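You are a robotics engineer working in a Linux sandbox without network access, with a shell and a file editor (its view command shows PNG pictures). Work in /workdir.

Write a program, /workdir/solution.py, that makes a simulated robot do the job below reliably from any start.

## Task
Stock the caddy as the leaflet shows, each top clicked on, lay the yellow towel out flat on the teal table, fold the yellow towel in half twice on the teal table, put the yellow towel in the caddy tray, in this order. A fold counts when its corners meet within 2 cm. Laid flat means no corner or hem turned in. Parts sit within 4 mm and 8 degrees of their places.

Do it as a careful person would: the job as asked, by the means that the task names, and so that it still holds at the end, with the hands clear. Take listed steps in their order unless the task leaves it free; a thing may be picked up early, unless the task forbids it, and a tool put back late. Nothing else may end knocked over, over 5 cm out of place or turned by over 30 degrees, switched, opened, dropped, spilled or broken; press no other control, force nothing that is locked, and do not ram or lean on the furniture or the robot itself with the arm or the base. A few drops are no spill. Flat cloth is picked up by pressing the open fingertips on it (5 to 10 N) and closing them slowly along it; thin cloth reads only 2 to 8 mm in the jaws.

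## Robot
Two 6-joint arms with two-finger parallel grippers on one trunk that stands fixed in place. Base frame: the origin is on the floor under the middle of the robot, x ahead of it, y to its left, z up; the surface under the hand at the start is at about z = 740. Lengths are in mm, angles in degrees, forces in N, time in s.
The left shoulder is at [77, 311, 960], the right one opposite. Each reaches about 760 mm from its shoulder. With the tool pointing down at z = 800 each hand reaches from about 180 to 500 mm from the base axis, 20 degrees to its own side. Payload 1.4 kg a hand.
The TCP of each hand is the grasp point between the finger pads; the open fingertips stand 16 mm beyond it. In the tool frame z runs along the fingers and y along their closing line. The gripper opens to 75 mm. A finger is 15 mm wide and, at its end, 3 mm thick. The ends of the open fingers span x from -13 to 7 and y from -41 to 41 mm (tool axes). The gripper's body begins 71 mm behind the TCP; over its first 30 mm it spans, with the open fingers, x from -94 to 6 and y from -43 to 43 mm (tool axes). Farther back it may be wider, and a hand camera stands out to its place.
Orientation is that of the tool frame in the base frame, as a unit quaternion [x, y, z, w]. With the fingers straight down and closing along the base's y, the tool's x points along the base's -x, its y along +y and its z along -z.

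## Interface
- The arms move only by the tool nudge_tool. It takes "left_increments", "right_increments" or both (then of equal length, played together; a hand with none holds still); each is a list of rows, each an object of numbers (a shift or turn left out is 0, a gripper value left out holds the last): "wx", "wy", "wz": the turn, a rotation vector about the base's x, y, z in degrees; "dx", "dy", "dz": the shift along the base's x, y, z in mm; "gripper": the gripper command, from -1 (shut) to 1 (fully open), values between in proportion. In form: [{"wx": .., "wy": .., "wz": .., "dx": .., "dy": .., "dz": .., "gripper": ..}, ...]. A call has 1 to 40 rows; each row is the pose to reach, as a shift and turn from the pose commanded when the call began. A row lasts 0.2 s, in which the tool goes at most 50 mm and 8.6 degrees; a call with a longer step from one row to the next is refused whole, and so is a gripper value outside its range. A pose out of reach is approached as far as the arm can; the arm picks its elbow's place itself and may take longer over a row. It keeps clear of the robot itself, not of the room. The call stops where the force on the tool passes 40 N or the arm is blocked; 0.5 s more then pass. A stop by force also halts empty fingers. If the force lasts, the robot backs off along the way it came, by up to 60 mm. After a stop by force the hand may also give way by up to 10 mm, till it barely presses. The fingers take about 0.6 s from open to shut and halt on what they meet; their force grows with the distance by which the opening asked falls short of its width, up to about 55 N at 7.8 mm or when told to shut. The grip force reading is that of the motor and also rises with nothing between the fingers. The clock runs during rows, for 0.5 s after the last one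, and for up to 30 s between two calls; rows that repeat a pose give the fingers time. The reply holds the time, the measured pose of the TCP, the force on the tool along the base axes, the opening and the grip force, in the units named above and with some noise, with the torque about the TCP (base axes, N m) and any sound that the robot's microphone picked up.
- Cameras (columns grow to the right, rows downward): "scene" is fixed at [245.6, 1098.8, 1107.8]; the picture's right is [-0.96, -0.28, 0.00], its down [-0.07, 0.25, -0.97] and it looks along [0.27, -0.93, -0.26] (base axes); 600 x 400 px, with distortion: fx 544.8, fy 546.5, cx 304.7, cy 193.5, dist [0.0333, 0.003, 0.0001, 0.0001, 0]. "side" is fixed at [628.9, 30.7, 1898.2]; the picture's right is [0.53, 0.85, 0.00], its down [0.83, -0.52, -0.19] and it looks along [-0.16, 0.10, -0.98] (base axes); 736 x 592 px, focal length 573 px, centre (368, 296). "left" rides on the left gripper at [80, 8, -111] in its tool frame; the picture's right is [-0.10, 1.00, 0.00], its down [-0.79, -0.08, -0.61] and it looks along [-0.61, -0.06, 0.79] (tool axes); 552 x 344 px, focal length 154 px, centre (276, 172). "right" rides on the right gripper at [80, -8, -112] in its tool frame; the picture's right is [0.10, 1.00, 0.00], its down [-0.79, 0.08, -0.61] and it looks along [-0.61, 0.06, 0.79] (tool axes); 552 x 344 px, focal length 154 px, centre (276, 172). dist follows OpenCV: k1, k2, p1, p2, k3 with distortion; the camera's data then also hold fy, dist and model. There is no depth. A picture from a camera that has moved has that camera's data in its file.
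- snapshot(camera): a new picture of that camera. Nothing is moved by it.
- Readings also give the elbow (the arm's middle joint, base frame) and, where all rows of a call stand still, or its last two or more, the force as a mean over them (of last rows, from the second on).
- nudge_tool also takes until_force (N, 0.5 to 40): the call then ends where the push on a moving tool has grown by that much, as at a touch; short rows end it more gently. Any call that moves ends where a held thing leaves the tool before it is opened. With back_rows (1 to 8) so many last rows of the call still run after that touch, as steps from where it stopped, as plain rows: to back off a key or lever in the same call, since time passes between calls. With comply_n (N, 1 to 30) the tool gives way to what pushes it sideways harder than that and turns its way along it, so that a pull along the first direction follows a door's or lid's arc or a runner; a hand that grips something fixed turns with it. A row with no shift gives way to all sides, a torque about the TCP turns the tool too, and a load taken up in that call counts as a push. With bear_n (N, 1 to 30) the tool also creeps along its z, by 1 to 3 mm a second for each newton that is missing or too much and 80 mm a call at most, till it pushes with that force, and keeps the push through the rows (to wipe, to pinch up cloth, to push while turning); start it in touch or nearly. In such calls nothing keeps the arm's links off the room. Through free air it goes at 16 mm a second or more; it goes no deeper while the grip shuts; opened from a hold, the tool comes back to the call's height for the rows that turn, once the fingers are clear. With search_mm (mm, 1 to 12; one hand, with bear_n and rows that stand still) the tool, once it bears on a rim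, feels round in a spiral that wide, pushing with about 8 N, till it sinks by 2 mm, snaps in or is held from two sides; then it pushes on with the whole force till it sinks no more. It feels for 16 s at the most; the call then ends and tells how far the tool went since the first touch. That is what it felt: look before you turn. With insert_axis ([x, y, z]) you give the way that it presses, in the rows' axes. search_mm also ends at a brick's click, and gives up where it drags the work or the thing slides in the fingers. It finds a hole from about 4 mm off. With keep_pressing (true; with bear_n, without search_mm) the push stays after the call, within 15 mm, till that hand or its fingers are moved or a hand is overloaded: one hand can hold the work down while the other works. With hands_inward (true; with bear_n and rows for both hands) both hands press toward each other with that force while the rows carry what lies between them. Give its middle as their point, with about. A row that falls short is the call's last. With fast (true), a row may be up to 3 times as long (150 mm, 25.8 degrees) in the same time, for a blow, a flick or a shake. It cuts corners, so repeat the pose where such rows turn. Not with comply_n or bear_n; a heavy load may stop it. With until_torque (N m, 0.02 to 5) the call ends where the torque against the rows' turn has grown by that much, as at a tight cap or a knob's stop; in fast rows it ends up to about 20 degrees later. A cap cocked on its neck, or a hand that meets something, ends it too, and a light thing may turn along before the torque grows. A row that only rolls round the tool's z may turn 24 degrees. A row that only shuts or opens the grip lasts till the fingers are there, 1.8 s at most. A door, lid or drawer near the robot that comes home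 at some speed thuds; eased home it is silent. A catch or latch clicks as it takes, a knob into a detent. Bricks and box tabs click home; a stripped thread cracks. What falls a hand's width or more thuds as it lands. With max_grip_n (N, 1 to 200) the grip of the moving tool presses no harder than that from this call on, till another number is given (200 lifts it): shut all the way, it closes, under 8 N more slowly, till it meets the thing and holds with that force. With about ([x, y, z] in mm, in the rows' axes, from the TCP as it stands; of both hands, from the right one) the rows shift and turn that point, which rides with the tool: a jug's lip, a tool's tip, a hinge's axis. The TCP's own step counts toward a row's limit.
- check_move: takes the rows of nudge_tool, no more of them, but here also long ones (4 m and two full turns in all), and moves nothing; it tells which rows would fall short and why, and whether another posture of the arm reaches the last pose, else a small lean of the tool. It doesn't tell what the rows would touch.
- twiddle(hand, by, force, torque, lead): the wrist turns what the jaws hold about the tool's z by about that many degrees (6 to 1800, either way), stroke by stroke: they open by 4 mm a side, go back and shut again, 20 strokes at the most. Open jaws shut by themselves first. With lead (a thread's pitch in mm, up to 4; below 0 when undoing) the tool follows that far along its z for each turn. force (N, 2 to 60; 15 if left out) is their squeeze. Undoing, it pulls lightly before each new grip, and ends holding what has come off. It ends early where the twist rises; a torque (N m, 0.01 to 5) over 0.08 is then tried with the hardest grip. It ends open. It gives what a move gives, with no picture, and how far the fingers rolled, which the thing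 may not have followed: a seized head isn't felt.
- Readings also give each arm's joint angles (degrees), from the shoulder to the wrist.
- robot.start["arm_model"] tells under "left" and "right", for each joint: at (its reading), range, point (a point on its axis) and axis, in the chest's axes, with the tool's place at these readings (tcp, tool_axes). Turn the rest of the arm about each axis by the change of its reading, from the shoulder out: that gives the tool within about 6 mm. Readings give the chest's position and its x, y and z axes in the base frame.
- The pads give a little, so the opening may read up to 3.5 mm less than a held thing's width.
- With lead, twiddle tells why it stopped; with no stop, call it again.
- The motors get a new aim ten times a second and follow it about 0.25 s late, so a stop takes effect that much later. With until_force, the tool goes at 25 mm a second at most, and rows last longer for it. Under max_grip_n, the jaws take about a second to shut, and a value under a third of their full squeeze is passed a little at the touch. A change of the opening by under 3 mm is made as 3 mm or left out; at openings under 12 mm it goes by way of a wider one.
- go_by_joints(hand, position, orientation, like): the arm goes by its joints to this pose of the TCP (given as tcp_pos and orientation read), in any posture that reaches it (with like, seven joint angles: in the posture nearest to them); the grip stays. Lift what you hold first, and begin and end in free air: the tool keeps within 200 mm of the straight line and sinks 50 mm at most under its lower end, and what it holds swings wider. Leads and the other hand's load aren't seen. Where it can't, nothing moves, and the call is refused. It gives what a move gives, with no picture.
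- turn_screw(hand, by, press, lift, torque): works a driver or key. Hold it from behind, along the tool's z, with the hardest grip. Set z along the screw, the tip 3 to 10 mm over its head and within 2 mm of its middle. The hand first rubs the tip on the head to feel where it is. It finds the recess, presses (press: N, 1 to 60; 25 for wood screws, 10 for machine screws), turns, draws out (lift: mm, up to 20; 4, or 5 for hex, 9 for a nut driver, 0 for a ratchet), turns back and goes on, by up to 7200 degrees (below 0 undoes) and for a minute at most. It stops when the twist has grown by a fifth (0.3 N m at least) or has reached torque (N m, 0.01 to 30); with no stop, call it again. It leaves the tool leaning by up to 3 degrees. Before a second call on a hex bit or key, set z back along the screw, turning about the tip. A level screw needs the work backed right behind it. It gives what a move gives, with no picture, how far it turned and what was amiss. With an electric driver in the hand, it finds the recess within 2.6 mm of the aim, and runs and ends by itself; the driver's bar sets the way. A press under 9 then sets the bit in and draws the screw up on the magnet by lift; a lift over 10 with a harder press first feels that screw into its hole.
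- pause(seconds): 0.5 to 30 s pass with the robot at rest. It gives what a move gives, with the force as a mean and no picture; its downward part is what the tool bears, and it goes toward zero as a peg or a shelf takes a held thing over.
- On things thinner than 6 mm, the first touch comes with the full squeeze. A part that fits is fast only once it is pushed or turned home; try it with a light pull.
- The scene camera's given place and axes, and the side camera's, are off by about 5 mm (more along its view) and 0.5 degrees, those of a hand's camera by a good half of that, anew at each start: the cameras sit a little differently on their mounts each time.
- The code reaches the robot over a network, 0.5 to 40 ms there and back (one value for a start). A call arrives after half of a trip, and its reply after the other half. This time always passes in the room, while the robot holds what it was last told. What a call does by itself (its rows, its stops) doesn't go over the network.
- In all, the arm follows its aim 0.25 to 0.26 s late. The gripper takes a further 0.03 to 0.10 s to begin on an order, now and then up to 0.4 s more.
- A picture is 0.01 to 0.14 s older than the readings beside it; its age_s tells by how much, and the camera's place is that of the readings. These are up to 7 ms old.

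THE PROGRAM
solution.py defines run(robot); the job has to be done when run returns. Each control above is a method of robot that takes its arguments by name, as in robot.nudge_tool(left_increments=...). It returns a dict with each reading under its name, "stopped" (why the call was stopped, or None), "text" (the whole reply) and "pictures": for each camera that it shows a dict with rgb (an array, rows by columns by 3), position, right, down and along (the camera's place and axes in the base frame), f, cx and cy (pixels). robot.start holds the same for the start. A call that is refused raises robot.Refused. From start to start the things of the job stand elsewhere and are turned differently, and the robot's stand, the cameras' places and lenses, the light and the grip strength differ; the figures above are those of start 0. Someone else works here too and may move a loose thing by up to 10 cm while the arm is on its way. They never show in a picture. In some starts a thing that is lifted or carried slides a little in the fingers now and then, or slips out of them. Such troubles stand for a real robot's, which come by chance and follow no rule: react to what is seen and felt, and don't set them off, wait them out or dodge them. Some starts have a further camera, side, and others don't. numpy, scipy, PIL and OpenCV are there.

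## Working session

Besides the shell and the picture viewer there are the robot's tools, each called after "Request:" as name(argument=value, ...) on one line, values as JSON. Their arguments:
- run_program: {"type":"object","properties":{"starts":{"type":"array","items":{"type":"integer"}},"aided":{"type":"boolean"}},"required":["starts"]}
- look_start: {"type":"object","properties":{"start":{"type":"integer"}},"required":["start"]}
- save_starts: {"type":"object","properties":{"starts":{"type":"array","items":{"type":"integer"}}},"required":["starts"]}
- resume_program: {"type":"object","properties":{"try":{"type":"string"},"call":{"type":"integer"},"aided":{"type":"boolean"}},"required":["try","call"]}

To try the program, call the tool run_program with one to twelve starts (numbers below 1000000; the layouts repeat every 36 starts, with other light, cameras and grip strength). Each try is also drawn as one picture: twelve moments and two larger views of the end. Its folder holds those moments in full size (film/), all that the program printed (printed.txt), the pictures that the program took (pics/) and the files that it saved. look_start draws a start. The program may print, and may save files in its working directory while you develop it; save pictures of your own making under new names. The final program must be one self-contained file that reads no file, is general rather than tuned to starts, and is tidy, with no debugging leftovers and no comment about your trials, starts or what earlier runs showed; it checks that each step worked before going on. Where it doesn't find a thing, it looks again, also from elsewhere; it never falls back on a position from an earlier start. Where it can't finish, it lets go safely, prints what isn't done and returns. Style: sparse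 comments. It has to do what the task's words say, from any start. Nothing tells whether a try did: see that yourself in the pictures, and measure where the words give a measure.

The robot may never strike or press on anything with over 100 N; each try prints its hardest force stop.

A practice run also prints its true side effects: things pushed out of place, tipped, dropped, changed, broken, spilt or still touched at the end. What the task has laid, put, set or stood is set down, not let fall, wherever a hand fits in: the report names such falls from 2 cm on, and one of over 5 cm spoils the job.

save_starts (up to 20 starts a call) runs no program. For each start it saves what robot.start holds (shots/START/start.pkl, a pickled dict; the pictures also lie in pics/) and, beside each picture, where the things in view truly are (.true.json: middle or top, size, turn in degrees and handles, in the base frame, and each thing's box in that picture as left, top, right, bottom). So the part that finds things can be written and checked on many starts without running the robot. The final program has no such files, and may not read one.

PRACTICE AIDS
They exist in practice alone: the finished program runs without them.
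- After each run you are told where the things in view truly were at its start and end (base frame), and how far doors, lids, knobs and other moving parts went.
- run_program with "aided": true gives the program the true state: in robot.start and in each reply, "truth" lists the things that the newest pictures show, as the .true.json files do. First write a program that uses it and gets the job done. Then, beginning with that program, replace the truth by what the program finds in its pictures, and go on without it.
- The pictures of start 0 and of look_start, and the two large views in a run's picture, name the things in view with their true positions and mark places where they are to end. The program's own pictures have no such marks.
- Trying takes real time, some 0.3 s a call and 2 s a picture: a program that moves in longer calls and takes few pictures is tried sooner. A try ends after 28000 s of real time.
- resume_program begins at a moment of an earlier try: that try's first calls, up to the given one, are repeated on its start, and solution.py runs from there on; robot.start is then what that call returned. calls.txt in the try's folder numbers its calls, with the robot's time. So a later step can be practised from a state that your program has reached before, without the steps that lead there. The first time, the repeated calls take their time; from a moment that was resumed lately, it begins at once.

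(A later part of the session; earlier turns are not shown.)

```bash
cd /workdir; cat src/j_fold.py src/y_main.py
```

```text
class Folder(Handler):
    """Lays the towel flat, folds it twice and puts it in the tray."""

    FOUR_LAYERS = 9.8
    # The fingertips' x, y and height from the tray's middle, and the hand's lean and tilt.
    STOWING = [(55, -55, 270, 5, 15), (55, -74, 195, 5, 15), (15, -78, 160, 5, 10), (-35, -78, 125, 5, 5),
               (-48, -61, 103, 12, 0), (-48, -18, 85, 25, -5), (-48, 22, 55, 37, -5), (-48, 45, 24, 39, -5)]

    def __init__(self, cell):
        super().__init__(cell)
        self.folds, self.tries, self.restarts = 0, 0, 0
        self.dropped, self.near_misses = np.zeros((0, 2)), 0

    def run(self):
        setbacks = 0
        for _ in range(60):
            checkpoint(self, "pass")  #dev
            try:
                if self.advance():
                    return
            except Failure:
                note("FAILURE", traceback.format_exc()[-300:])  #dev
                setbacks += 1
                if setbacks > 3:
                    raise
                self.cell.withdraw()
        raise Failure("the towel would not come out right")

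    def advance(self):
        """Looks how the towel lies and takes the step that is due. Returns whether the job is done."""
        self.look(160 if self.folds else 200)
        self.tries += 1
        if self.is_flat() and self.fold_once():
            self.folds, self.tries, self.near_misses = 1, 0, 0
        elif self.folds and self.tries < 6 and self.is_folded(1) and self.shape.measure()[2] < 20:
            if not self.draw_aside():
                self.folds = 2
                self.fold_again()
        elif self.folds == 2 and self.tries < 9 and self.is_folded(2):
            return self.stow() and self.is_stowed()
        else:
            self.folds = 0
            if not (self.is_folded(1, 35) or self.is_folded(2, 35)) or not self.peel():
                self.improve()
        return False

    def bounds(self):
        """How far left the towel may lie, and the x of its far hem when it is laid out."""
        far = max(self.cell.near_edge() + Shape.SIDE + 24, 600.0)
        limit = min(self.scene.caddy.world([[-113, -148, 0], [113, -148, 0]])[:, 1].min() - 45, 100)
        while self.scene.leaflet and self.scene.leaflet.gap(at_height((far - 20, limit), 0)) < 75:
            limit -= 5
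        return limit, far

    def is_flat(self):
        _, sides, stray = self.shape.measure()
        note("flat?", sides, "stray", stray, "area", self.shape.area / Shape.SIDE ** 2, _ and np.array([c.angle for c in _]))  #dev
        return np.abs(sides - 328).max() < 18 and stray < 12.5 and self.shape.area > 0.972 * Shape.SIDE ** 2

    def is_folded(self, folds, slack=0):
        """Whether the outline is that of the towel folded so often; layers that miss each other make it larger."""
        box = np.array([corner.xy for corner in self.shape.box()])
        sides = np.sort(norm(box[:2] - box[1:3], axis=1))
        note("folded?", folds, sides, "fill %.3f" % (self.shape.area / sides.prod())) if not slack else None  #dev
        return (np.abs(sides - ((168, 337) if folds == 1 else (168, 177))) < np.add(slack, (13, 15))).all() and (
            self.shape.area > (0.91 - slack / 300) * sides.prod())

    def promise(self, a, b):
        """How likely two corners of the outline are the ends of one hem, and a hem that wasn't just tried."""
        count, distance = len(self.shape.outline), norm(a.xy - b.xy)
        rim = Shape.STEP * min((a.index - b.index) % count, (b.index - a.index) % count)
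        straight = np.exp(-((distance - Shape.SIDE) / 20) ** 2 - ((rim - distance) / 20) ** 2)
        again = all((norm(self.dropped - corner.xy, axis=1) < 70).any() for corner in (a, b))
        return (a.likeness + b.likeness + 0.8 * min(distance / Shape.SIDE, 1) + straight * a.likeness * b.likeness
                - max(rim - Shape.SIDE - 30, 0) / 150 - max(distance - Shape.SIDE - 15, 0) / 40 - 0.8 * again)

    def improve(self):
        shape, (limit, far) = self.shape, self.bounds()
        corners = shape.corners(160)
        pairs = sorted(((self.promise(*two), two) for two in itertools.combinations(corners, 2)
                        if norm(two[0].xy - two[1].xy) > 120), key=lambda item: -item[0])
        shift = np.array([far - 170 - shape.centre[0], limit - shape.outline[:, 1].max()])
        options = []
        for promise, two in pairs[:6]:
            if options and promise < max(option[0] for option in options):
                break
            left, right = sorted(two, key=lambda corner: -corner.xy[1])
            if left.xy[1] - right.xy[1] > max(0.34 * norm(left.xy - right.xy), 90):
                cost, grips = self.pair((left, right), bearing(left.xy - right.xy) - 90)
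                note("pair", promise, left.xy, right.xy, cost)  #dev
                if grips:
                    options.append((promise - cost / 100 - 0.15 * (not self.trails(grips)), grips))
        merit, grips = max(options, key=lambda option: option[0], default=(-9, None))
        self.dropped = np.zeros((0, 2))
        if grips and merit > pairs[0][0] - 0.6:
            self.hang_out(grips)
        elif norm(shift) > 60:
            self.drag(sorted(corners, key=lambda corner: 0.5 * max(corner.angle - 100, 0) - corner.xy @ unit(shift)), shift)
        elif grips:
            self.hang_out(grips)
        else:
            arm, grip = self.take_any(sorted(corners, key=lambda corner: -corner.likeness))
            if grip:
                self.spill(arm, grip)

    def take_any(self, corners, shift=0.0):
        """Pinches the first of these corners that a hand reaches."""
        for corner in corners:
            options = [(cost + norm(corner.xy + shift - arm.model.base[:2]) / 20, arm, grip) for arm in self.cell.arms
                       for cost, grip in self.grips(arm, corner, corner.bite, 0.8 * (corner.angle > 125))[:1]]
            if options:
                cost, arm, grip = min(options, key=lambda option: option[0])
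                return arm, self.take_one(arm, [(cost, grip)])
        raise Failure("the towel is out of reach")

    def drag(self, corners, shift):
        arm, grip = self.take_any(corners, shift)
        note("drag", arm.side, grip and grip.xy, shift)  #dev
        if grip:
            end = grip.xy + shift
            self.steer({arm: [(xy, 18, grip.yaw) for xy in line(grip.anchor, end, 5)[1:]] + [(end, 7, grip.yaw)]})
            self.let_go({arm: -grip.corner.inward})
            self.last = self.last + shift

    def peel(self):
        """Opens a folded towel: skims it lower and lower till the uppermost corner is caught, and hangs it by that."""
        corner = self.loose_corner(self.shape)
        options = [(cost + 10 * (arm is self.left), arm, grip) for arm in self.cell.arms
                   for cost, grip in self.grips(arm, corner, 40, 0.6)[:1]]
        for level in (22, 16, 9, 5)[2 * (self.shape.area > 0.4 * Shape.SIDE ** 2):] if options else ():
            cost, arm, grip = min(options, key=lambda option: option[0])
            note("peel", arm.side, level)  #dev
            grip = self.take_one(arm, [(cost, grip.at(corner.xy, level))])
            if grip:
                self.spill(arm, grip)
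                return True
        return False

    def spill(self, arm, grip):
        """Lifts the towel with one hand till it hangs free, and trails it down onto the table."""
        limit, far = self.bounds()
        start, end = np.array([(far - 200, limit - 165 - 110 * arm.sign), (far - 200, limit - 165 + 130 * arm.sign)])
        places = [(grip.xy, 200), (grip.xy, 350), (grip.xy, 460), (start, 460), (start, 350)]
        places += [(xy, height) for xy, height in zip(line(start, end, 5)[1:], (260, 170, 80, 8))]
        if self.steer({arm: [(xy, height, grip.yaw) for xy, height in places]}):
            self.let_go({arm: unit(end - start)}, 15)
        else:
            self.abandon([arm])
        self.last = (start + end) / 2

    def trails(self, grips):
        """Whether the cloth lies on the robot's side of the hands, once these are side by side."""
        left, right = grips[self.left].corner, grips[self.right].corner
        return cross(left.xy - right.xy, left.inward + right.inward) > 0

    def hang_out(self, grips):
        """Lifts the towel with both hands, draws it taut between them and drags it down onto the table.

        A curled hem tucks itself under each time, so where little is amiss every third drag goes the other way.
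        """
        grips = self.take(grips)
        if grips is None:
            return
        self.near_misses = (self.near_misses + 1) * (self.shape.area > 0.85 * Shape.SIDE ** 2)
        left, right = grips[self.left].anchor, grips[self.right].anchor
        middle, span, across = (left + right) / 2, norm(left - right), bearing(left - right)
        turned, (limit, far) = wrap(90 - across), self.bounds()

        def places(stations):
            return {arm: [(np.array(centre) + arm.sign * width / 2 * heading(across + share * turned), height,
                           grips[arm].yaw + share * turned) for centre, width, height, share in stations] for arm in grips}

        top = np.array([far - 290, limit - Shape.SIDE / 2])
        rise = [(middle + t * (top - middle), span, height, t) for t, height in ((0, 60), (0.25, 170), (0.6, 290), (1, 370))]
        good = self.steer(places(rise), 28)
        for _ in range(9):
            if not good:
                break
            asked = span + 22
            top[1] = limit - 20 - max(asked, 290) / 2
            good = self.steer(places([(top, asked, 370, 1)]), 12, 2)
            span = norm(self.tip(self.left) - self.tip(self.right))
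            if span < asked - 9:
                break
        note("stretch", asked, span, self.left.force, self.right.force) if good else None  #dev
        held(self, grips, "taut")  #dev
        y, drop = top[1], 325 if span < 360 else 255
        contrary = self.near_misses > 0 and self.near_misses % 3 == 0
        way = 1 if span < 360 and self.trails(grips) != contrary else -1
        start, end = (max(far - 410, 215), far - 22) if way > 0 else (far - 270 + drop, far - 318)
        stations = [((start, y), span, drop + 12, 1)]
        stations += [((x, y), span, height, 1) for x, height in line((start, drop + 12), (end - 35 * way, 25), 7)[1:]]
        note("lay", way, start, end)  #dev
        stations.append(((end, y), span, 7, 1))
        if good and self.steer(places(stations[:1]), 22, 3) and self.steer(places(stations[1:]), 20):
            held(self, grips, "laid")  #dev
            self.dropped = np.array([self.tip(arm)[:2] for arm in grips])
            self.let_go({arm: unit(np.array([way * (span < 360), arm.sign])) for arm in grips}, 18)
            self.last = np.array([end - way * drop * 0.45, y])
        else:
            self.abandon(grips)

    @staticmethod
    def arch(rim, anchor, goal, height):
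        """The way of a fold that lays the rim onto the goal, and the fingertips' path as (progress, xy, height)."""
        way = unit(goal - rim)
        end = anchor + 2 * ((rim + goal) / 2 - anchor) @ way * way
        apex = 0.42 * norm(end - anchor)
        return way, [(t, anchor + t * (end - anchor), max(rise * apex, height))
                     for t, rise in ((0.1, 0.3), (0.3, 0.72), (0.45, 1), (0.55, 1), (0.75, 0.65), (0.95, 0.25), (1, 0))]

    def turn_over(self, arm, grip, goal):
        """The poses that fold a gripped corner onto the goal, and the way that corner then points."""
        way, path = self.arch(grip.corner.xy, grip.anchor, goal, 13)
        twist, options = np.clip(grip.yaw + 2 * wrap(bearing(way) - grip.yaw - 90, 180), -108, 108) - grip.yaw, []
        for share in (1, 0.75, 0.5, 0.25, 0):
            poses = [self.posture(arm, xy, height, grip.yaw + share * twist * min(1.2 * t, 1)) for t, xy, height in path]
            beyond = poses[-1][0] + np.r_[25 * way, -7], poses[-1][1]
            options.append((min(self.room(poses[4:] + [beyond]), 22), share, poses))
            if options[-1][0] == 22:
                break
        note("arch", arm.side, "twist", twist, share, 0, "end", path[-1][1])  #dev
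        return max(options)[2], 2 * (grip.corner.inward @ way) * way - grip.corner.inward

    def fold_once(self):
        """Folds the far hem onto the near one. Returns False where the towel doesn't lie right for that.

        The upper half is laid a little to the left, as it will be the inner one of the second fold.
        """
        quad = self.shape.quad()
        k = int(np.argmax([quad[k].xy[0] + quad[k - 1].xy[0] for k in range(4)]))
        far, near = (quad[k], quad[k - 1]), np.array([quad[k - 3].xy, quad[k - 2].xy])
        yaw, away = bearing(far[0].xy - far[1].xy) - 90, heading(bearing(near[0] - near[1]) - 90)
        grips = self.pair(far, yaw, 35.0)[1]
        note("fold plans", yaw, bool(grips), near[:, 0] - self.cell.near_edge())  #dev
        if not grips or abs(yaw) > 15 or near[:, 0].min() < max(self.cell.near_edge() + 8, 230):
            return False
        if self.take(grips):
            ways = self.lay_over(grips, near, away)
            if ways:
                held(self, grips, "over")  #dev
                self.let_go(ways)
                self.last = (self.last + near.mean(0)) / 2
            else:
                self.abandon(grips)
        return True

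    def lay_over(self, grips, near, away):
        """Lays the upper half down, and again till the crease is midway, since the pinches take up more or less cloth.

        It is lifted each time, as it would else drag the lower half along, and taken right back where it went too far.
        Returns the ways the corners point.
        """
        short, dragged = np.array([17.0, 13.0]), np.full(2, 2.0)
        back, first = {arm: [] for arm in grips}, 0
        for _ in range(4):
            arches = {arm: self.turn_over(arm, grips[arm], goal + gap * away)
                      for arm, goal, gap in zip(grips, near + [(0, 6), (0, 11)], short)}
            if not self.carry({arm: back[arm] + poses[first:] for arm, (poses, _) in arches.items()}, 16, 2):
                return None
            views = [self.snap(arm) for arm in grips]
            hem = edge_beyond(views, near, -away, 5, 25, self.cell.near_edge())
            crease = edge_beyond(views, near + 163 * away, away, 12, 110)
            dragged = np.where(np.isnan(hem), dragged, hem)
            lack = 2 * (np.where(np.isnan(crease), crease[::-1], crease) + dragged) + [8, 9 + 0.18 * short[1]]
            lack = np.where(np.isnan(lack), short, lack)
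            note("lay over", short, "hem", hem, "crease", crease, "lack", lack)  #dev
            held(self, [], "laid over")  #dev
            if -5 < lack.min() and lack.max() < 12:
                break
            first = 4 if lack.min() > -5 else 0
            short = short - np.clip(0.9 * lack, -20, 32)
            back = {arm: poses[first:6][::-1] + [grips[arm].pose(14, 0)] * (first == 0)
                    for arm, (poses, _) in arches.items()}
        return {arm: way for arm, (_, way) in arches.items()}

    @staticmethod
    def ends(shape, aside=0.0):
        """Places on the right and on the left end of the strip, so far from their middles toward its far side."""
        box = shape.box()
        middles = sorted(((a.xy + b.xy) / 2 for a, b in zip(box, box[1:] + box[:1])), key=lambda xy: xy[1])[::3]
        across = heading(bearing(middles[1] - middles[0]) - 90)
        return [Corner(xy + aside * across, [heading(bearing(across) + way * k) for k in (1, 179)])
                for xy, way in zip(middles, (1, -1))]

    def take_end(self, aside):
        options = self.grips(self.right, self.ends(self.shape, aside)[0], 44, 0.99, pile=4.5, tilts=(10, 18, 25, 0))
        return self.take_one(self.right, options, lambda shape: self.ends(shape, aside))

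    def draw_aside(self):
        """Draws the strip to where the hands have room for the second fold. Returns False where it lies there."""
        left = self.ends(self.shape)[1]
        shift = np.array([395, min(self.scene.caddy.xy[1] - 295, -148)]) - left.xy
        if shift[1] > -18:
            return False
        shift[0] = np.clip(shift[0], shift[1] / 2, -shift[1] / 2)
        grip = self.take_end(np.clip(120 * cross(left.inward, shift) / (left.inward @ shift), -48, 48))
        note("aside", left.xy, shift)  #dev
        if grip:
            self.last = self.last + shift
            poses = [tip_pose(grip.anchor + t * shift, 12, grip.attitude(14 + 16 * t)) for t in (0.3, 0.6, 1)]
            if self.carry({self.right: poses}, 18):
                self.slip_off(self.right, left.inward, opening=32)
            else:
                self.abandon([self.right])
        return True

    def fold_again(self):
        """Folds the strip's right end onto its left one.

        The hand holds it nearer to the loose corners, which would else flop over; the crease is stiffer.
        """
        checkpoint(self, "fold again")  #dev
        pose = self.cell.vantage(self.left, self.ends(self.shape, -25)[1].xy, 170)
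        if pose and not self.cell.go(self.left, *pose, OPEN):
            self.views.append(self.snap(self.left))
            self.shape = Shape(self.views, self.shape.grid, self.scene.caddy)
            show(self, "closer")  #dev
        arm, goal = self.right, self.ends(self.shape, -25)[1].xy
        grip = self.take_end(-25)
        if grip is None:
            return
        way, path = self.arch(grip.anchor - 29 * grip.corner.inward, grip.anchor, goal + [2, 5], 13)
        poses = [tip_pose(xy, height, grip.attitude(14 - 59 * min(1.2 * t, 1))) for t, xy, height in path]
        note("bends", [int(arm.model.bend(*pose)) for pose in poses], self.room(poses), "goal", goal, "end", path[-1][1])  #dev
        if not self.carry({arm: poses}, 14, 2):
            return self.abandon([arm])
        held(self, [arm], "over")  #dev
        self.slip_off(arm, way)
        self.last = goal - Shape.SIDE / 4 * way

    @staticmethod
    def loose_corner(shape):
        return max(shape.box(), key=lambda corner: corner.xy[1] - corner.xy[0])

    def left_hem(self, shape, along):
        """The place on the folded towel's left hems that is so far from its loose corners."""
        corner = self.loose_corner(shape)
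        inward, hem = sorted(corner.edges, key=lambda edge: edge[1])
        return [Corner(corner.xy + along * hem, [heading(bearing(inward) + k) for k in (-89, 89)])]

    def into_tray(self):
        """Poses that sweep the hanging towel into the tray and lay it down from right to left, the same side up."""
        caddy, poses = self.scene.caddy, []
        yaw = np.degrees(caddy.pose[2])
        for x, y, height, lean, tilt in self.STOWING:
            xy = caddy.world(Caddy.TRAY + np.array([x, y, 0]))[:2]
            options = [tip_pose(xy, height, swung(attitude(yaw, tilt + more), heading(yaw - 90), lean))
                       for more in (0, -4, 5, -8, 10, 15, 20)]
            merits = [min(self.left.model.bend(*pose), 45) + 4 * min(self.room([pose], 12), 12) for pose in options]
            poses.append(options[np.argmax(merits)])
        if min(self.left.model.bend(*pose) for pose in poses) < 20 or self.room(poses, 12) < 3:
            raise Failure("the tray is out of reach")
        return poses, heading(yaw + 90)

    def stow(self):
        """Lifts the folded towel next to its corners, so that they stay together, and lays it into the tray.

        The jaws' width tells where they miss the lowest layer (it is gripped anew) or lose it on the way
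        (it goes back onto the table, to be folded anew). Returns whether it may be in the tray.
        """
        checkpoint(self, "stow")  #dev
        arm = self.left
        for along in (35, 50, 65, 80):
            options = self.grips(arm, self.left_hem(self.shape, along)[0], 55, 0.99, pile=12, tilts=(10, 16, 22, 28, 5, 0))
            if options:
                break
        else:
            self.tries = 9
        grip = self.take_one(arm, options, lambda shape: self.left_hem(shape, along))
        if grip is None:
            return False
        if arm.width < self.FOUR_LAYERS and self.tries < 7:
            self.slip_off(arm, -grip.corner.inward, 1.0)
            return False
        lift = [tip_pose(grip.anchor + shift, height, grip.attitude(lean))
                for shift, height, lean in (((8, -8), 70, 38), ((15, -5), 150, 32), ((15, 40), 230, 30))]
        p, R = self.into_tray()[0][0]
        lift += [self.posture(arm, (x, y), 325, yaw)
                 for x, y, yaw in line([*grip.anchor + [15, 70], grip.yaw], [*p[:2], bearing(R[:, 1]) - 90], 8)]
        if not self.carry({arm: lift + [(p, R)]}, 20, 4):
            self.abandon([arm])
            return True
        self.cell.recheck_caddy(self.snap(arm))
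        held(self, [arm], "carried")  #dev
        if arm.width < self.FOUR_LAYERS - 0.15 and self.restarts < 2:
            self.folds, self.restarts = 0, self.restarts + 1
            self.carry({arm: lift[:2:-1]}, 20)
            self.spill(arm, grip)
            return False
        down, way = self.into_tray()
        note("bends", [int(arm.model.bend(*pose)) for pose in lift + down], self.room(down, 12), bearing(way))  #dev
        self.carry({arm: down}, 14, 2)
        held(self, [arm], "in tray")  #dev
        self.slip_off(arm, way, 1.0)
        return True

    def on_caddy(self):
        """The places on the caddy that the towel covers, counted from the tray's middle, and the area there."""
        caddy = self.scene.caddy
        tray = caddy.world(Caddy.TRAY)[:2]
        self.cell.park(self.right)
        self.views = []
        for shift, turned in (((-20, -10), 0), ((0, 30), -30)):
            pose = self.cell.vantage(self.left, tray + shift, 200, turned)
            if pose and not self.cell.go(self.left, *pose, OPEN):
                self.views.append(self.snap(self.left))
        grid = Grid(tray - 220, tray + 220, 3)
        yellow, seen = grid.average(self.views, lambda view: view.shade("yellow"), 30, 0.02)
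        covered = cv2.morphologyEx(np.uint8((yellow > 0.5 * seen) & (seen > 0.5)), cv2.MORPH_OPEN, disc(2)) > 0
        self.last = tray; show(self, "end")  #dev
        return (caddy.local(grid.points(0)[covered]) - Caddy.TRAY)[:, :2], covered.sum() * grid.step ** 2

    def is_stowed(self):
        """Whether the towel lies folded in the tray. Where it lies there otherwise, it is taken out again."""
        for _ in range(3):
            places, area = self.on_caddy()
            aside = np.abs(places).max(1, initial=0)
            note("stowed?", area ** 0.5, np.percentile(places, [1, 99], axis=0).T if area else "")  #dev
            if 135 ** 2 < area < 198 ** 2 and np.mean(aside < 116) > 0.97 and np.linalg.cond(np.cov(places.T)) < 2.1:
                return True
            if np.sum(aside < 65) < 100:
                break
            xy = self.scene.caddy.world(np.r_[np.median(places[aside < 65], axis=0), 0] + Caddy.TRAY)[:2]
            grip = Grip(Corner(xy + [0, 20], (heading(-45), heading(-135))), 0, 20, 45)
            if not self.cell.go(self.left, *grip.pose(70), grip.opening) and self.shut({self.left: grip}):
                self.spill(self.left, grip)
                break
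        return False


def run(robot):
    cell, left = Cell(robot), ["stock the caddy", "lay the towel flat, fold it twice and put it in the tray"]
    try:
        cell.survey()
        for worker in (Stocker, Folder):
            worker(cell).run()
            left.pop(0)
    except (Failure, robot.Refused) as failure:
        print("Not done: %s (%s)." % ("; ".join(left), failure))
    try:
        cell.withdraw()
    except (Failure, robot.Refused) as failure:
        print("The hands are not parked (%s)." % failure)
```

```bash
cd /workdir; cat src/e_motion.py
```

```text
def clearance(poses, opening, obstacles, held=None, table=True):
    points = hand_points(opening)
    if held:
        points = np.vstack([points, held.kind.clouds[0][::3] @ held.axes.T + held.origin])
    points = np.array([p + points @ R.T for p, R in poses])
    wrist = points[:, (hand_points(opening)[:, 2] < -30).nonzero()[0], 2].min() - TABLE
    return min([wrist] * table + [obstacle.gap(points).min() for obstacle in obstacles])


def apart(first, second):
    return norm(first[:, None] - second, axis=2).min()


def glide(start, end, count):
    """Even steps from one (place, attitude, opening) to another."""
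    swing = turn_of(end[1] @ start[1].T)
    return [(start[0] + t * (end[0] - start[0]), turn(t * swing) @ start[1], start[2] + t * (end[2] - start[2]))
            for t in np.linspace(0, 1, count + 1)[1:]]


def rows_for(start, end, pace):
    return max(norm(end[0] - start[0]) / pace, np.degrees(norm(turn_of(end[1] @ start[1].T))) / 8, 1)


class Step:
    """A pose to go to, the opening to have there and the force to push with; pace is in mm a row."""

    def __init__(self, p, R, opening=None, force=None, pace=45.0, rows=1):
        self.p, self.R, self.opening = np.array(p, float), R, opening
        self.force, self.pace, self.rows = force, pace, rows


class Arm:
    def __init__(self, rig, side):
        self.rig, self.side = rig, side
        self.sign = 1 if side == "left" else -1
        self.model = Model(rig.robot.start, side)
        self.aim = self.model.chain(self.q)[:2]
        self.asked, self.held = OPEN, None

    @property
    def q(self):
        """The joint readings, sharpened by the finer reading of the tool's place."""
        q = np.radians(self.rig.readings[self.side + "_joint angles"])[Model.JOINTS]
        got, _, points, axes = self.model.chain(q)
        J = np.cross(axes, got - points)
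        return q + J @ np.linalg.solve(J.T @ J + 4e4 * np.eye(3), self.rig.readings[self.side + "_tcp_pos"] - got)

    @property
    def width(self):
        return self.rig.readings[self.side + "_grip_width"]

    @property
    def force(self):
        return np.array(self.rig.readings[self.side + "_contact_force"])

    def pose(self):
        return self.model.tool(self.q)

    def radial(self, xy):
        return bearing(np.asarray(xy)[:2] - self.model.base[:2])

    def trust_readings(self):
        """Counts the next move from where the hand is, so that it makes up for the joints' lag."""
        self.aim = self.model.chain(self.q)[:2]

    def move(self, *steps, **options):
        return self.rig.move({self: steps}, **options)

    def arc(self, start, end, count=None):
        """Poses from one to another, swinging round the arm's base."""
        base, polar = self.model.base[:2], []
        for p, R in (start, end):
            angle = self.radial(p)
            polar.append((np.array([norm(p[:2] - base), angle, p[2]]), turn(-np.radians(angle) * UP) @ R))
        (a, first), (b, last) = polar
        rolls = [np.radians(wrap(bearing(R[:, 1]) - 90)) for R in (first, last)]
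        first, last = turn(-rolls[0] * UP) @ first, turn(-rolls[1] * UP) @ last
        count = count or int(np.ceil(max(norm(end[0] - start[0]) / 85, abs(rolls[1] - rolls[0]) / 0.25, 1)))
        poses = []
        for t in np.linspace(0, 1, count + 1)[1:]:
            radius, angle, z = a + t * (b - a)
            yaw = np.radians(angle) + rolls[0] + t * (rolls[1] - rolls[0])
            poses.append((np.r_[base + radius * heading(angle), z],
                          turn(yaw * UP) @ turn(t * turn_of(last @ first.T)) @ first))
        return poses

    def within_reach(self, p, R, pull=0.0, bend=35.0):
        inward = -np.r_[heading(self.radial(p)), 0]
        pull = min(pull, max(norm((p - self.model.base)[:2]) - 260, 0))
        for shift in (0, 15, 30, 50, 75, 100, 140, -20, -40):
            if self.model.reaches(p + (pull + shift) * inward, R, bend):
                return p + (pull + shift) * inward
        return None

    def swung(self, R, xy, degrees):
        """The attitude with its fingers swung away from the arm's base."""
        return swung(R, heading(self.radial(xy)), degrees)

    def raised(self, p, R, height, pull):
        for frame, degrees in itertools.product((R, attitude(bearing(R[:, 1]) - 90)), (0, 15, 30)):
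            frame = self.swung(frame, p, degrees)
            place = self.within_reach(np.r_[p[:2], height], frame, pull)
            if place is not None:
                return place, frame
        return None

    def route(self, p, R, obstacles, opening=None):
        """Steps up, over and down to a pose, as low as the obstacles allow."""
        start, options = self.pose(), []
        width = self.width if self.held else max(self.width, opening or 0)
        for pull, rise in [(pull, rise) for pull in (0, 70, 140) for rise in (0, 20, 40, 65, 95, 130)]:
            height = max(min(start[0][2], TABLE + 270), p[2]) + rise
            ends = [self.raised(*pose, height, pull) for pose in (start, (p, R))]
            if None in ends:
                continue
            poses = [ends[0], *self.arc(*ends), (p, R)]
            dense = [ends[0], *self.arc(*ends, 4 * len(poses)), *((at, R) for at in line(ends[1][0], p, 5)[1:3])]
            room = min(clearance(dense, width, obstacles, self.held), 14)
            options.append((room - 0.01 * len(options), poses))
            if room == 14:
                break
        room, poses = max(options, key=lambda option: option[0], default=(-1, None))
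        note("route room", room, len(options)) if room < 13 else None  #dev
        if room < min(clearance([start], width, obstacles, self.held) - 8, 0) or poses is None:
            raise Failure("no free way for the %s hand" % self.side)
        if norm(poses[0][0] - start[0]) < 1 and np.allclose(poses[0][1], start[1]):
            poses = poses[1:]
        if len(poses) > 1 and norm(poses[-2][0] - p) < 1 and np.allclose(poses[-2][1], R):
            poses = poses[:-1]
        pace = 35 if self.held else 45
        return [Step(*pose, None if k == 0 and len(poses) > 1 else opening, pace=pace) for k, pose in enumerate(poses)]

    def settle(self, p, R, within=1.0, tries=2):
        for _ in range(tries):
            at, frame = self.pose()
            if norm(at - p) < within and norm(turn_of(R @ frame.T)) < 0.01:
                break
            self.trust_readings()
            self.move(Step(p, R))

    def snap(self):
        if self.q[2] < np.radians(50):
            self.rig.call("pause", seconds=1.5)
        picture = self.rig.call("snapshot", camera=self.side)["pictures"][self.side]
        return View(self.model, self.q, self.width, picture)


class Rig:
    def __init__(self, robot):
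        self.robot, self.readings, self.heard = robot, dict(robot.start), ""
        self.left, self.right = self.arms = [Arm(self, "left"), Arm(self, "right")]

    def call(self, name, **arguments):
        reply = getattr(self.robot, name)(**arguments)
        self.readings.update(reply)
        self.heard += str(reply.get("heard", ""))
        return reply

    def move(self, plans, rest=1, **options):
        """Plays the arms' steps side by side. Returns why it stopped short, or None."""
        tracks = {arm: [(*arm.aim, arm.asked)] for arm in plans}
        for steps in zip(*plans.values()):
            legs = [(track[-1], (*arm.model.command(step.p, step.R, step.force),
                                 track[-1][2] if step.opening is None else step.opening))
                    for (arm, track), step in zip(tracks.items(), steps)]
            count = np.ceil(max(max(rows_for(*leg, step.pace), step.rows) for step, leg in zip(steps, legs)))
            for track, leg in zip(tracks.values(), legs):
                track += glide(*leg, int(count))
        return self.play({arm: arm.model.attainable(track[1:]) for arm, track in tracks.items()}, rest, options)

    def play(self, tracks, rest, options):
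        tracks, setbacks = {arm: track + track[-1:] * rest for arm, track in tracks.items()}, 0
        while any(tracks.values()):
            chunks = {arm: [(*arm.aim, arm.asked)] for arm in tracks}
            for items in zip(*tracks.values()):
                count = np.ceil(max(rows_for(chunk[-1], item, 48) - 0.01 for chunk, item in zip(chunks.values(), items)))
                for chunk, item in zip(chunks.values(), items):
                    chunk += glide(chunk[-1], item, int(count))
            rows = {arm.side + "_increments": [self.row(arm, *item) for item in chunk[1:41]]
                    for arm, chunk in chunks.items()}
            reply = self.call("nudge_tool", **rows, **options)
            short = dict(re.findall(r"(left|right) hand out of reach.*?row (\d+)", reply["text"]))
            played = min(map(int, short.values()), default=40)
            for arm, chunk in chunks.items():
                p, R, arm.asked = chunk[:played + 1][-1]
                arm.aim, tracks[arm] = (p, R), chunk[played + 1:][2 * len(short):] or chunk[played + 1:][-1:]
                if arm.side in short or reply["stopped"]:
                    arm.trust_readings()
            setbacks += bool(short)
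            note("short", [l[60:] for l in reply["text"].splitlines() if "out of reach" in l]) if short else None  #dev
            if reply["stopped"] or setbacks > 4:
                note("stopped:", reply["stopped"])  #dev
                return reply["stopped"] or "out of reach"
        return None

    @staticmethod
    def row(arm, p, R, opening):
        values = [*(p - arm.aim[0]), *np.degrees(turn_of(R @ arm.aim[1].T)), np.clip(2 * opening / OPEN - 1, -1, 1)]
        return dict(zip(("dx", "dy", "dz", "wx", "wy", "wz", "gripper"), map(float, values)))

    def swing(self, goals, opening=None):
        """Takes hands that are clear of the table's things to their poses."""
        starts = {arm: arm.pose() for arm in goals}
        count = max(len(arm.arc(starts[arm], goal)) for arm, goal in goals.items())
        for arm in goals:
            arm.trust_readings()
        return self.move({arm: [Step(p, R, opening) for p, R in arm.arc(starts[arm], goal, count)]
                          for arm, goal in goals.items()})
```

```bash
cd /workdir; cat src/g_stock.py
```

```text
class Stocker:
    """Puts the bottle, the applicator and the tin into their wells, and clicks each one's top on."""

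    PAIRS = (("bottle", "cap"), ("applicator", "grip"), ("tin", "lid"))
    OVERLAP = {"cap": 13.5, "grip": 10.0, "lid": 10.0}
    HOVER = 15.0
    TILTS = (0, 15, 25, 32, 38, 43, 48, 51, 56, 60, 64, -12, -20, -26, -33, -40, -47)
    SHIFTS = [(0, 0), (0, 0)] + [1.8 * heading(angle) for angle in (0, 180, 90, 270)]

    def __init__(self, cell):
        self.cell, self.scene, self.rig = cell, cell.scene, cell.rig
        self.blocked = []

    def run(self):
        for base, top in self.PAIRS:
            self.install(base, None)
            self.install(top, base)

    def goal(self, name, base):
        """Where the part's foot ends, and the height at which it meets the rim."""
        if base is None:
            well = self.scene.caddy.well(name)
            return at_height(well, Caddy.FLOOR + 3), well[2] + 1
        under = self.scene.parts[base]
        rim = under.origin[2] + under.kind.height
        return np.r_[under.xy, rim - self.OVERLAP[name]], rim

    def install(self, name, base):
        for _ in range(12):
            checkpoint(self, name)  #dev
            part = self.scene.parts.get(name) or self.cell.seek(name)
            plan = part.upright and self.plan_direct(part, base)
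            if not plan:
                self.relay(part)
                continue
            arm, picking, placing = plan
            if self.pick(arm, part, picking) and self.seat(arm, name, base, placing):
                return
        raise Failure("the %s is not in its place" % name)

    def best_yaw(self, arm, part, tilt, opening, but, force=0.0, least=20.0):
        """The cheapest attitude with that tilt to the part's axis in which the arm can hold it, and its cost."""
        obstacles, radial, options = self.scene.obstacles(part, *but), arm.radial(part.xy), []
        for turned in range(-90, 91, 15) if part.upright else wrap(part.toward - radial + np.array([0, 180])):
            R = part.axes @ attitude(radial + turned, tilt)
            p = part.grasp(R)
            room, hidden = clearance([(p, R)], opening, obstacles), max(165 - (p + R @ arm.model.mount)[0], 0)
            blocks = sum(hand is arm and norm(at - p) < 30 and norm(frame - R) < 0.15 for hand, at, frame in self.blocked)
            if room > 2.5:
                options.append((abs(turned) / 9 + 3 * max(12 - room, 0) ** 1.3 + hidden + 60 * blocks, turned, p, R))
        best = (np.inf, None)
        for cost, _, p, R in sorted(options, key=lambda option: option[:2]):
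            if cost >= best[0]:
                break
            room = clearance([arm.model.command(p, R, -force * UP)], opening, [Trunk], table=False) if force else 99
            bend = min(arm.model.bend(p, R), arm.model.bend(p + 45 * UP, R) + 6)
            cost += 1.2 * max(52 - bend, 0) + 8 * max(14 - room, 0)
            if bend > least and room > 4 and cost < best[0]:
                best = (cost, R)
        return best

    @staticmethod
    def gape(part):
        return min(2 * part.kind.radius + (22 if part.upright else 15), OPEN)

    def plan_direct(self, part, base):
        arm, foot, plans = self.cell.left, self.goal(part.name, base)[0], []
        for tilt in (0, 10, 20, 28, -10):
            first, picking = self.best_yaw(arm, part, tilt, self.gape(part), [], least=42)
            if picking is not None:
                second, placing = self.best_yaw(arm, Part(part.name, foot, foot[2] - TABLE), tilt, 2 * part.kind.radius + 9,
                                                [part, self.scene.parts.get(base)], 26 if base else 5)
                plans.append((first + second + 0.25 * abs(tilt), picking, placing))
        cost, picking, placing = min(plans, key=lambda plan: plan[0], default=(np.inf, None, None))
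        note("direct", part.name, [round(plan[0], 1) for plan in plans])  #dev
        return (arm, picking, placing) if cost < np.inf else None

    def free_spots(self, part):
        """Places on the table with room round them that the left hand reaches nearly upright, the best first."""
        grid = Grid((self.cell.near_edge() + 55, -140), (560, 420), 15)
        room = np.min([thing.gap(grid.points(0)) for thing in self.scene.obstacles(part)], axis=0) - part.kind.radius
        reach = norm(grid.xy - self.cell.left.model.base[:2], axis=2)
        cost = 2 * np.maximum(60 - room, 0) + np.maximum(reach - 430, 0) + 0.15 * norm(grid.xy - part.xy, axis=2)
        cost[(room < 22) | (reach < 240) | (reach > 540) | (norm(grid.xy - part.xy, axis=2) < 40)] = np.inf
        spots = []
        while len(spots) < 8 and cost.min() < np.inf:
            spots.append(grid.best(-cost)[0])
            cost[norm(grid.xy - spots[-1], axis=2) < 45] = np.inf
        return spots

    def plan_relay(self, part, spots, tilts):
        plans = []
        for arm, tilt in itertools.product(self.cell.arms, tilts):
            first, picking = self.best_yaw(arm, part, tilt, self.gape(part), [])
            for rank, spot in enumerate(spots if picking is not None else ()):
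                second, placing = self.best_yaw(arm, spot, tilt, self.gape(spot), [part])
                if placing is not None:
                    plans.append((first + second + 0.4 * abs(tilt - tilts[0]) + 2 * rank, arm, picking, placing, spot))
                    break
        return min(plans, key=lambda plan: plan[0], default=None)

    def relay(self, part):
        """Stands a part that is awkward to reach, or has fallen over, on a better spot; or first turns it round."""
        places, kind = self.free_spots(part), part.kind
        plan = self.plan_relay(part, [Part(part.name, xy) for xy in places], self.TILTS)
        if not plan and not part.upright:
            spots = [Part(part.name, xy - kind.height / 2 * heading(toward), kind.radius, toward, 90)
                     for xy in places for toward in self.cell.left.radial(xy) + np.array([180, 108])
                     if abs(wrap(toward - part.toward)) > 30]
            plan = self.plan_relay(part, spots, (90, 75, 105, 120, 132, -90, -105, -75, -60))
        if not plan:
            raise Failure("the %s is out of reach" % part.name)
        _, arm, picking, placing, spot = plan
        note("relay", part.name, arm.side, part.xy, spot.xy, spot.toward, -picking[2, 2], -placing[2, 2])  #dev
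        if self.pick(arm, part, picking):
            self.set_down(arm, spot, placing)
        elif not self.scene.parts.get(part.name, part).upright:
            self.cell.seek(part.name)

    def still_there(self, arm, part):
        """Looks at the part; where it has been moved, finds it again."""
        view = arm.snap()
        self.scene.register(view)
        if not part.upright:
            return view, part
        fresh = Part(part.name, part.xy)
        matched = fresh.refine([view])
        note("look", part.name, matched, fresh.xy - part.xy, self.cell.truth(part.name, fresh.origin, view))  #dev
        if matched > 0.45 and norm(fresh.xy - part.xy) < 4:
            self.cell.take_in(arm, view)
            return view, fresh
        del self.scene.parts[part.name]
        self.cell.take_in(arm, view)
        self.scene.parts[part.name] = part
        if not self.cell.spot(part.name, [view], self.cell.table_grid(part.xy)):
            self.cell.seek(part.name)
        return None, None

    def pick(self, arm, part, R):
        kind, opening = part.kind, self.gape(part)
        above = max(45, kind.height - kind.tips + 12)
        p = part.grasp(R)
        hover = arm.within_reach(p + above * UP, R, bend=14)
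        if hover is None or self.cell.go(arm, hover, R, opening):
            self.blocked.append((arm, p, R))
            return False
        if not self.still_there(arm, part)[0]:
            return False
        p = part.grasp(R)
        arm.trust_readings()
        stopped = arm.move(Step(p + 25 * UP, R, pace=25), Step(p + 5 * UP, R, pace=12))
        if stopped:
            self.blocked.append((arm, p, R))
        view, fresh = (None, None) if stopped else self.still_there(arm, part)
        if view is None:
            arm.move(Step(hover, R))
            return False
        p = arm.pose()[0] + fresh.grasp(R) - view.tool()[0]
        arm.trust_readings()
        arm.move(Step(p, R, 2 * kind.radius + 8, rows=2), rest=0)
        arm.settle(p, R, 1.5, 1)
        arm.move(Step(p, R, 2 * kind.radius - 4, rows=3), Step(p, R, 0.0), rest=2)
        note("shut", part.name, arm.width, arm.pose()[0] - p)  #dev
        if not -6 < arm.width - 2 * kind.radius < 3:
            arm.move(Step(p, R, OPEN, rows=3), Step(hover, R, pace=25))
            return False
        view = arm.snap()
        self.scene.register(view)
        if part.upright:
            fresh.refine([view])
        arm.held = Held(fresh, view)
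        note("held", arm.held.origin, self.cell.truth(part.name, fresh.origin, view))  #dev
        del self.scene.parts[part.name]
        arm.move(Step(p + 15 * UP, R, pace=10), rest=0)
        return self.keeps(arm)

    def keeps(self, arm):
        """Whether the part is still in the jaws; if not, finds it again."""
        held = arm.held
        if -6 < arm.width - 2 * held.kind.radius < 3:
            return True
        note("LOST", held.name, arm.width)  #dev
        p, R = arm.pose()
        arm.held, self.scene.parts[held.name] = None, Part(held.name, p)
        arm.move(Step(p + 30 * UP, R, OPEN, rows=3))
        self.cell.seek(held.name)
        return False

    def carry(self, arm, foot, R, but=()):
        for _ in range(3):
            stopped = self.cell.go(arm, foot - R @ arm.held.origin, R, but=but)
            if not self.keeps(arm):
                return False
            if not stopped:
                return True
        raise Failure("the %s hand is blocked" % arm.side)

    def release(self, arm, p, R):
        kind, arm.held = arm.held.kind, None
        arm.move(Step(p, R, rows=2), Step(p, R, 2 * kind.radius - 2, rows=1), Step(p, R, 2 * kind.radius + 9, rows=4),
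                 Step(p, R), Step(p + (kind.height - kind.tips + 10) * UP, R, pace=12), rest=0)

    def set_down(self, arm, spot, R):
        if not self.carry(arm, spot.origin + (self.HOVER + 5) * UP, R):
            return
        view = arm.snap()
        arm.held.follow(view)
        p, R = self.aim(arm, view, spot.origin, spot.axes[:, 2])[:2]
        arm.trust_readings()
        arm.move(Step(p + 6 * UP, R, pace=6), Step(p - 4 * UP, R, pace=3))
        note("set down", arm.pose()[0] - p)  #dev
        arm.trust_readings()
        self.release(arm, arm.pose()[0] + 2 * UP, R)
        self.scene.parts[spot.name] = spot

    def put_aside(self, arm):
        """Stands the held part on the table, to take a new hold of it."""
        held = arm.held
        tool = arm.pose()
        part, tilt = Part(held.name, held.pose(tool)[0]), np.degrees(np.arccos(-tool[1][2, 2]))
        for spot in (Part(held.name, xy) for xy in self.free_spots(part)):
            R = self.best_yaw(arm, spot, tilt, self.gape(spot), [])[1]
            if R is not None:
                return self.set_down(arm, spot, R)
        raise Failure("there is no room to put the %s down" % held.name)

    def aim(self, arm, view, foot, axis=UP):
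        """The tool's pose that puts the held part on that spot with that axis, and how far it is off to the side."""
        (p, R), seen = arm.pose(), view.tool()
        origin, axes = arm.held.pose(seen)
        note("aim", (foot - origin), self.cell.truth(arm.held.name, origin, view, True))  #dev
        swing = turn(np.cross(axes[:, 2], axis))
        return p + foot - seen[0] - swing @ (origin - seen[0]), swing @ R, norm((foot - origin)[:2])

    def line_up(self, arm, name, base, R, shift, arrived):
        """Lowers the held part by stages to just over its seat. Returns the tool's pose at the seat, and its depth."""
        gaps, checked = [10, 7, 5, 4], arrived
        while True:
            foot, rim = self.goal(name, base)
            if not arrived and not self.carry(arm, np.r_[foot[:2], rim + self.HOVER], R, [self.scene.parts.get(base)]):
                return None
            view = self.cell.look(arm)
            if not checked and not self.cell.check_caddy(arm, view):
                checked = True
                continue
            if not arm.held.follow(view):
                return self.put_aside(arm)
            foot, rim = self.goal(name, base)
            p, R, off = self.aim(arm, view, foot + np.r_[shift, 0])
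            if not gaps or (len(gaps) < 3 and off < 1):
                return p, R, rim - foot[2]
            arrived = checked = True
            arm.trust_readings()
            arm.move(Step(p + (rim - foot[2] + gaps.pop(0)) * UP, R, pace=5))
            if not self.keeps(arm):
                return None

    def press(self, arm, p, R):
        """Pushes harder and harder till the top snaps on."""
        for force in range(6, 31, 4):
            if "snap" in self.rig.heard or arm.move(Step(p, R, force=-force * UP, rows=3)):
                break
            note("push", force, arm.pose()[0] - p, arm.force, self.rig.heard)  #dev
        arm.move(Step(p, R, rows=3), rest=0)
        return "snap" in self.rig.heard

    def seat(self, arm, name, base, R):
        for attempt, shift in enumerate(self.SHIFTS):
            lined = self.line_up(arm, name, base, R, shift, attempt > 0)
            if lined is None:
                return False
            (p, R, depth), self.rig.heard = lined, ""
            arm.trust_readings()
            arm.move(Step(p - UP, R, pace=2.5))
            note("peck", shift, arm.pose()[0] - p, "depth", depth, arm.force)  #dev
            if not self.keeps(arm):
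                return False
            if arm.pose()[0][2] > p[2] + depth - 4 and attempt >= (name != "grip"):
                self.rig.call("nudge_tool", left_increments=[{}] * 3, bear_n=10, search_mm=3, insert_axis=[0, 0, -1])
                arm.trust_readings()
                note("search", arm.pose()[0] - p, arm.force, self.rig.heard, self.rig.readings["text"].splitlines()[-3:])  #dev
            at = arm.pose()[0]
            if at[2] < p[2] + depth - 4 and (base is None or self.press(arm, at, R)):
                self.release(arm, at, R)
                return self.confirm(arm, name, base)
            arm.move(Step(p + (depth + self.HOVER + 3) * UP, R, pace=6))
        self.put_aside(arm)
        return False

    def confirm(self, arm, name, base):
        """Looks whether the part sits in its place."""
        foot, (p, R) = self.goal(name, base)[0], arm.pose()
        height = foot[2] - TABLE if base else Caddy.FLOOR
        arm.move(Step(p + 15 * UP, R, 65))
        self.scene.caddy.filled.add(name)
        view, part = self.cell.look(arm), Part(name, foot, height)
        part.refine([view], (3, 2, 2))
        off = part.xy - foot[:2]
        note("placed", name, off, part.likeness(view, self.scene.caddy), self.cell.truth(name, part.origin, view))  #dev
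        part = self.scene.parts[name] = Part(name, foot[:2] + off * min(0.6, 0.8 / (norm(off) + 1e-6)), height)
        if part.likeness(view, self.scene.caddy) < 0.5 and norm(self.cell.seek(name).origin - part.origin) > 8:
            self.scene.caddy.filled.discard(name)
            return False
        self.scene.parts[name] = part
        return True
```

```bash
cd /workdir; cat src/f_look.py
```

```text
class Cell:
    """The robot and what it knows: looking, finding things and getting about."""

    # x, y, height, yaw, tilt and lean of the left hand and of the right hand.
    SURVEY = [((310, 300, 250, 0, 0, 0), (320, -290, 250, 0, 0, 0)),
              ((350, 390, 200, -45, 0, 15), (330, -80, 220, 60, 15, 0)),
              ((390, 270, 160, 70, 0, -25), (450, -60, 190, 20, 25, 5)),
              ((320, 190, 160, 25, -8, 10), (290, -130, 170, 105, 0, -15)),
              ((490, 130, 200, -15, 28, 0), (420, -230, 170, -50, -5, 25)),
              ((420, -10, 190, -45, 22, 0), (270, -380, 200, 50, 0, 0)),
              ((270, 130, 180, -95, -5, 10), (500, -300, 220, 30, 25, -15))]

    def __init__(self, robot):
        self.rig = Rig(robot)
        self.left, self.right = self.arms = self.rig.arms
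        self.scene = Scene(arm.model for arm in self.arms)

    def other(self, arm):
        return self.right if arm is self.left else self.left

    def survey(self):
        views = {arm: [View(arm.model, arm.q, arm.width, self.rig.robot.start["pictures"][arm.side])]
                 for arm in self.arms}
        for poses in self.SURVEY:
            self.rig.swing({arm: (at_height(pose, pose[2]), attitude(*pose[3:])) for arm, pose in zip(self.arms, poses)})
            for arm in self.arms:
                views[arm].append(arm.snap())
        scene, every = self.scene, views[self.left] + views[self.right]
        scene.caddy = Caddy.search(views[self.left]) or Caddy.search(every, range(-40, 50, 10))
        if scene.caddy is None:
            raise Failure("the caddy is not in sight")
        rim = scene.caddy.world(rings([(150, 25)]))
        for arm in self.arms:
            fit_fingers(views[arm])
            for view in sorted(views[arm], key=lambda view: -view.sees(rim).sum() / norm(view.p - rim.mean(0))):
                view.place()
                scene.add(view)
            for view in views[arm]:
                view.place()
                view.mask_hand()
            scene.find_table([view for view in every if view.marks])
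        scene.leaflet, scene.towel = Leaflet.search(every), Heap.search(every)
        for name in KINDS:
            self.spot(name, every, self.table_grid())
        for view in every:
            scene.register(view)
        scene.views = [view for view in every if view.marks]
        scene.kept = len(scene.views)
        scene.adjust(3)
        for view in every:
            view.forget()
        self.report("survey")  #dev

    def near_edge(self):
        edge = self.scene.edges.get("near")
        return edge.xy[0] if edge else self.scene.caddy.xy[0] - Caddy.HALF[0]

    def table_grid(self, around=None, reach=170):
        left = self.scene.edges["left"].xy[1] if "left" in self.scene.edges else 650.0
        low, high = np.array([self.near_edge(), -650.0]), np.array([self.near_edge() + 640, min(left, 650)])
        if around is not None:
            low, high = np.maximum(low, around - reach), np.minimum(high, around + reach)
        return Grid(low, high, 3)

    def only(self, name, views):
        """The views, blind where the other parts are."""
        clouds = [cloud for part in self.scene.parts.values() if part.name != name for cloud in part.clouds()]
        return [view.without(clouds) for view in views]

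    def spot(self, name, views, grid):
        scene = self.scene
        part = Part.search(name, self.only(name, views), grid, scene.obstacles(scene.parts.get(name), scene.towel, Trunk))
        if part:
            scene.parts[name] = part
        return part

    def look(self, arm):
        view = arm.snap()
        self.take_in(arm, view)
        return view

    def take_in(self, arm, view):
        clear = view.clear.copy()
        if arm.held:
            arm.held.cover(view, view.clear, 0, 3)
        self.scene.add(view)
        view.clear = clear

    def go(self, arm, p, R, opening=None, but=()):
        if norm((self.other(arm).pose()[0] - p)[:2]) < 400 or (self.other(arm).pose()[0][1] - p[1]) * arm.sign > -300:
            self.park(self.other(arm))
        arm.trust_readings()
        return arm.move(*arm.route(p, R, self.scene.obstacles(*but), opening))

    def routes(self, goals):
        """Routes of equal length for the hands, and how near they come to each other."""
        routes = {arm: arm.route(*goal, self.scene.obstacles(), OPEN) for arm, goal in goals.items()}
        count = max(map(len, routes.values()))
        routes = {arm: steps + steps[-1:] * (count - len(steps)) for arm, steps in routes.items()}
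        bodies = [[arm.model.body(step.p, step.R) for step in routes[arm]] if arm in routes
                  else [arm.model.body(*arm.pose())] * count for arm in self.arms]
        return routes, min(map(apart, *bodies))

    def go_together(self, goals):
        routes, room = self.routes(goals)
        if room < 25 + 35 * (len(goals) == 1):
            for arm in self.arms:
                self.park(arm)
            routes = self.routes(goals)[0]
        for arm in goals:
            arm.trust_readings()
        return self.rig.move(routes)

    def park(self, arm):
        p, R = at_height((250, 430 * arm.sign), 200), attitude(20 * arm.sign)
        if norm(arm.pose()[0] - p) > 30:
            arm.trust_readings()
            arm.move(*arm.route(p, R, self.scene.obstacles()))

    def vantage(self, arm, xy, distance, turned=0.0):
        """A free pose from which the arm's camera has the place in sight."""
        yaw = arm.radial(xy) + turned
        for tilt in (0, 10, 20, 30, 40, 50):
            R = attitude(yaw, tilt)
            p = at_height(xy, 0) - distance * R[:, 2]
            p[2] = max(p[2], TABLE + 135)
            if arm.model.reaches(p, R, 48) and clearance([(p, R)], OPEN, self.scene.obstacles()) > 15:
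                return p, R
        return None

    def nearest_arm(self, xy):
        return min(self.arms, key=lambda arm: norm(xy - arm.model.base[:2]))

    def seek(self, name):
        """Looks for a part round the place where it was last seen, and then all over the table."""
        old = self.scene.parts.get(name)
        last = self.scene.caddy.xy - [0, 280] if old is None else old.xy
        views = []
        for shift in ((0, 0), (-90, -110), (110, 100), (110, -110), (-90, 110), (40, -300), (240, 0), (-40, 330)):
            xy = np.maximum(last + shift, [self.near_edge() + 70, -600])
            arm = self.nearest_arm(xy)
            pose = self.vantage(arm, xy, 190)
            if pose:
                self.go(arm, *pose, OPEN)
                views.append(self.look(arm))
                part = self.spot(name, views, self.table_grid()) or self.spot(name, views[-1:], self.table_grid())
                if part:
                    return part
        return self.seek_fallen(name, views, self.table_grid(last, 320))

    def seek_fallen(self, name, views, grid):
        """Looks from several sides at the places that have most of the part's shade."""
        scene = self.scene
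        shade = grid.average(self.only(name, views), lambda view: view.shade(KINDS[name].side[0]), 30, 0.05)[0]
        score = mean_under(shade, disc(5)) * (scene.leaflet.gap(grid.points(0)) > 0 if scene.leaflet else 1)
        for _ in range(2):
            xy, views = grid.best(score)[0], []
            arm = self.nearest_arm(xy)
            for turned, shift in ((-60, -50), (0, 0), (60, 50)):
                pose = self.vantage(arm, xy - shift * heading(arm.radial(xy) + 90), 150, turned)
                if pose and not self.go(arm, *pose, OPEN):
                    views.append(self.look(arm))
            part = len(views) > 1 and Part.fallen(name, self.only(name, views), xy, scene.caddy)
            note("fallen at", xy, len(views), DEV.get('truth', {}).get(NAMES[name]))  #dev
            if part:
                scene.parts[name] = part
                return part
            score[norm(grid.xy - xy, axis=2) < 60] = 0
        raise Failure("the %s is not to be found" % name)

    def check_caddy(self, arm, view):
        """Whether the caddy is where it was; if not, finds it again."""
        view = view.without([cloud for part in self.scene.parts.values() for cloud in part.clouds()])
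        if arm.held:
            arm.held.cover(view, view.clear, 0, 3)
        hits, count = support(view, Landmark.match(self.scene.caddy, view, 3), 1.5)
        note("caddy support", hits, count)  #dev
        if count < 12 or hits > 0.35 * count:
            return True
        self.seek_caddy(arm)
        return False

    def recheck_caddy(self, view):
        """Finds the caddy in a view that doesn't show it where it was."""
        if all(mark[0] is not self.scene.caddy for mark in view.marks):
            note("caddy not marked")  #dev
            self.find_caddy([view])

    def find_caddy(self, views):
        scene, old = self.scene, self.scene.caddy
        caddy = Caddy.search(views, np.degrees(old.pose[2]) + np.arange(-30, 31, 3)) if views else None
        if caddy:
            caddy.filled, scene.caddy = old.filled, caddy
            caddy.refine(views)
            for part in scene.parts.values():
                if part.foot > 0:
                    part.pose[:2] = caddy.world(old.local(part.origin))[:2]
        return caddy

    def seek_caddy(self, arm):
        views = []
        for shift, turned in (((-30, -40), 0), ((-60, 60), -25), ((0, -140), 30)):
            pose = self.vantage(arm, self.scene.caddy.xy + shift, 240, turned)
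            if pose:
                self.go(arm, *pose)
                views.append(arm.snap())
        if not self.find_caddy(views):
            raise Failure("the caddy is not to be found")
        for view in views:
            self.take_in(arm, view)

    def withdraw(self):
        """Sets down what a hand still holds, and takes the hands clear."""
        for arm in self.arms:
            if arm.held or arm.asked < 20:
                p, R = arm.pose()
                arm.trust_readings()
                arm.move(Step(*tip_pose(p + tip_of(R), 0, R), pace=5), until_force=12)
                (p, R), arm.held = arm.pose(), None
                arm.move(Step(p, R, min(arm.width + 20, OPEN), rows=4), Step(p + 80 * UP, R, pace=15))
        for arm in self.arms:
            self.park(arm)
```

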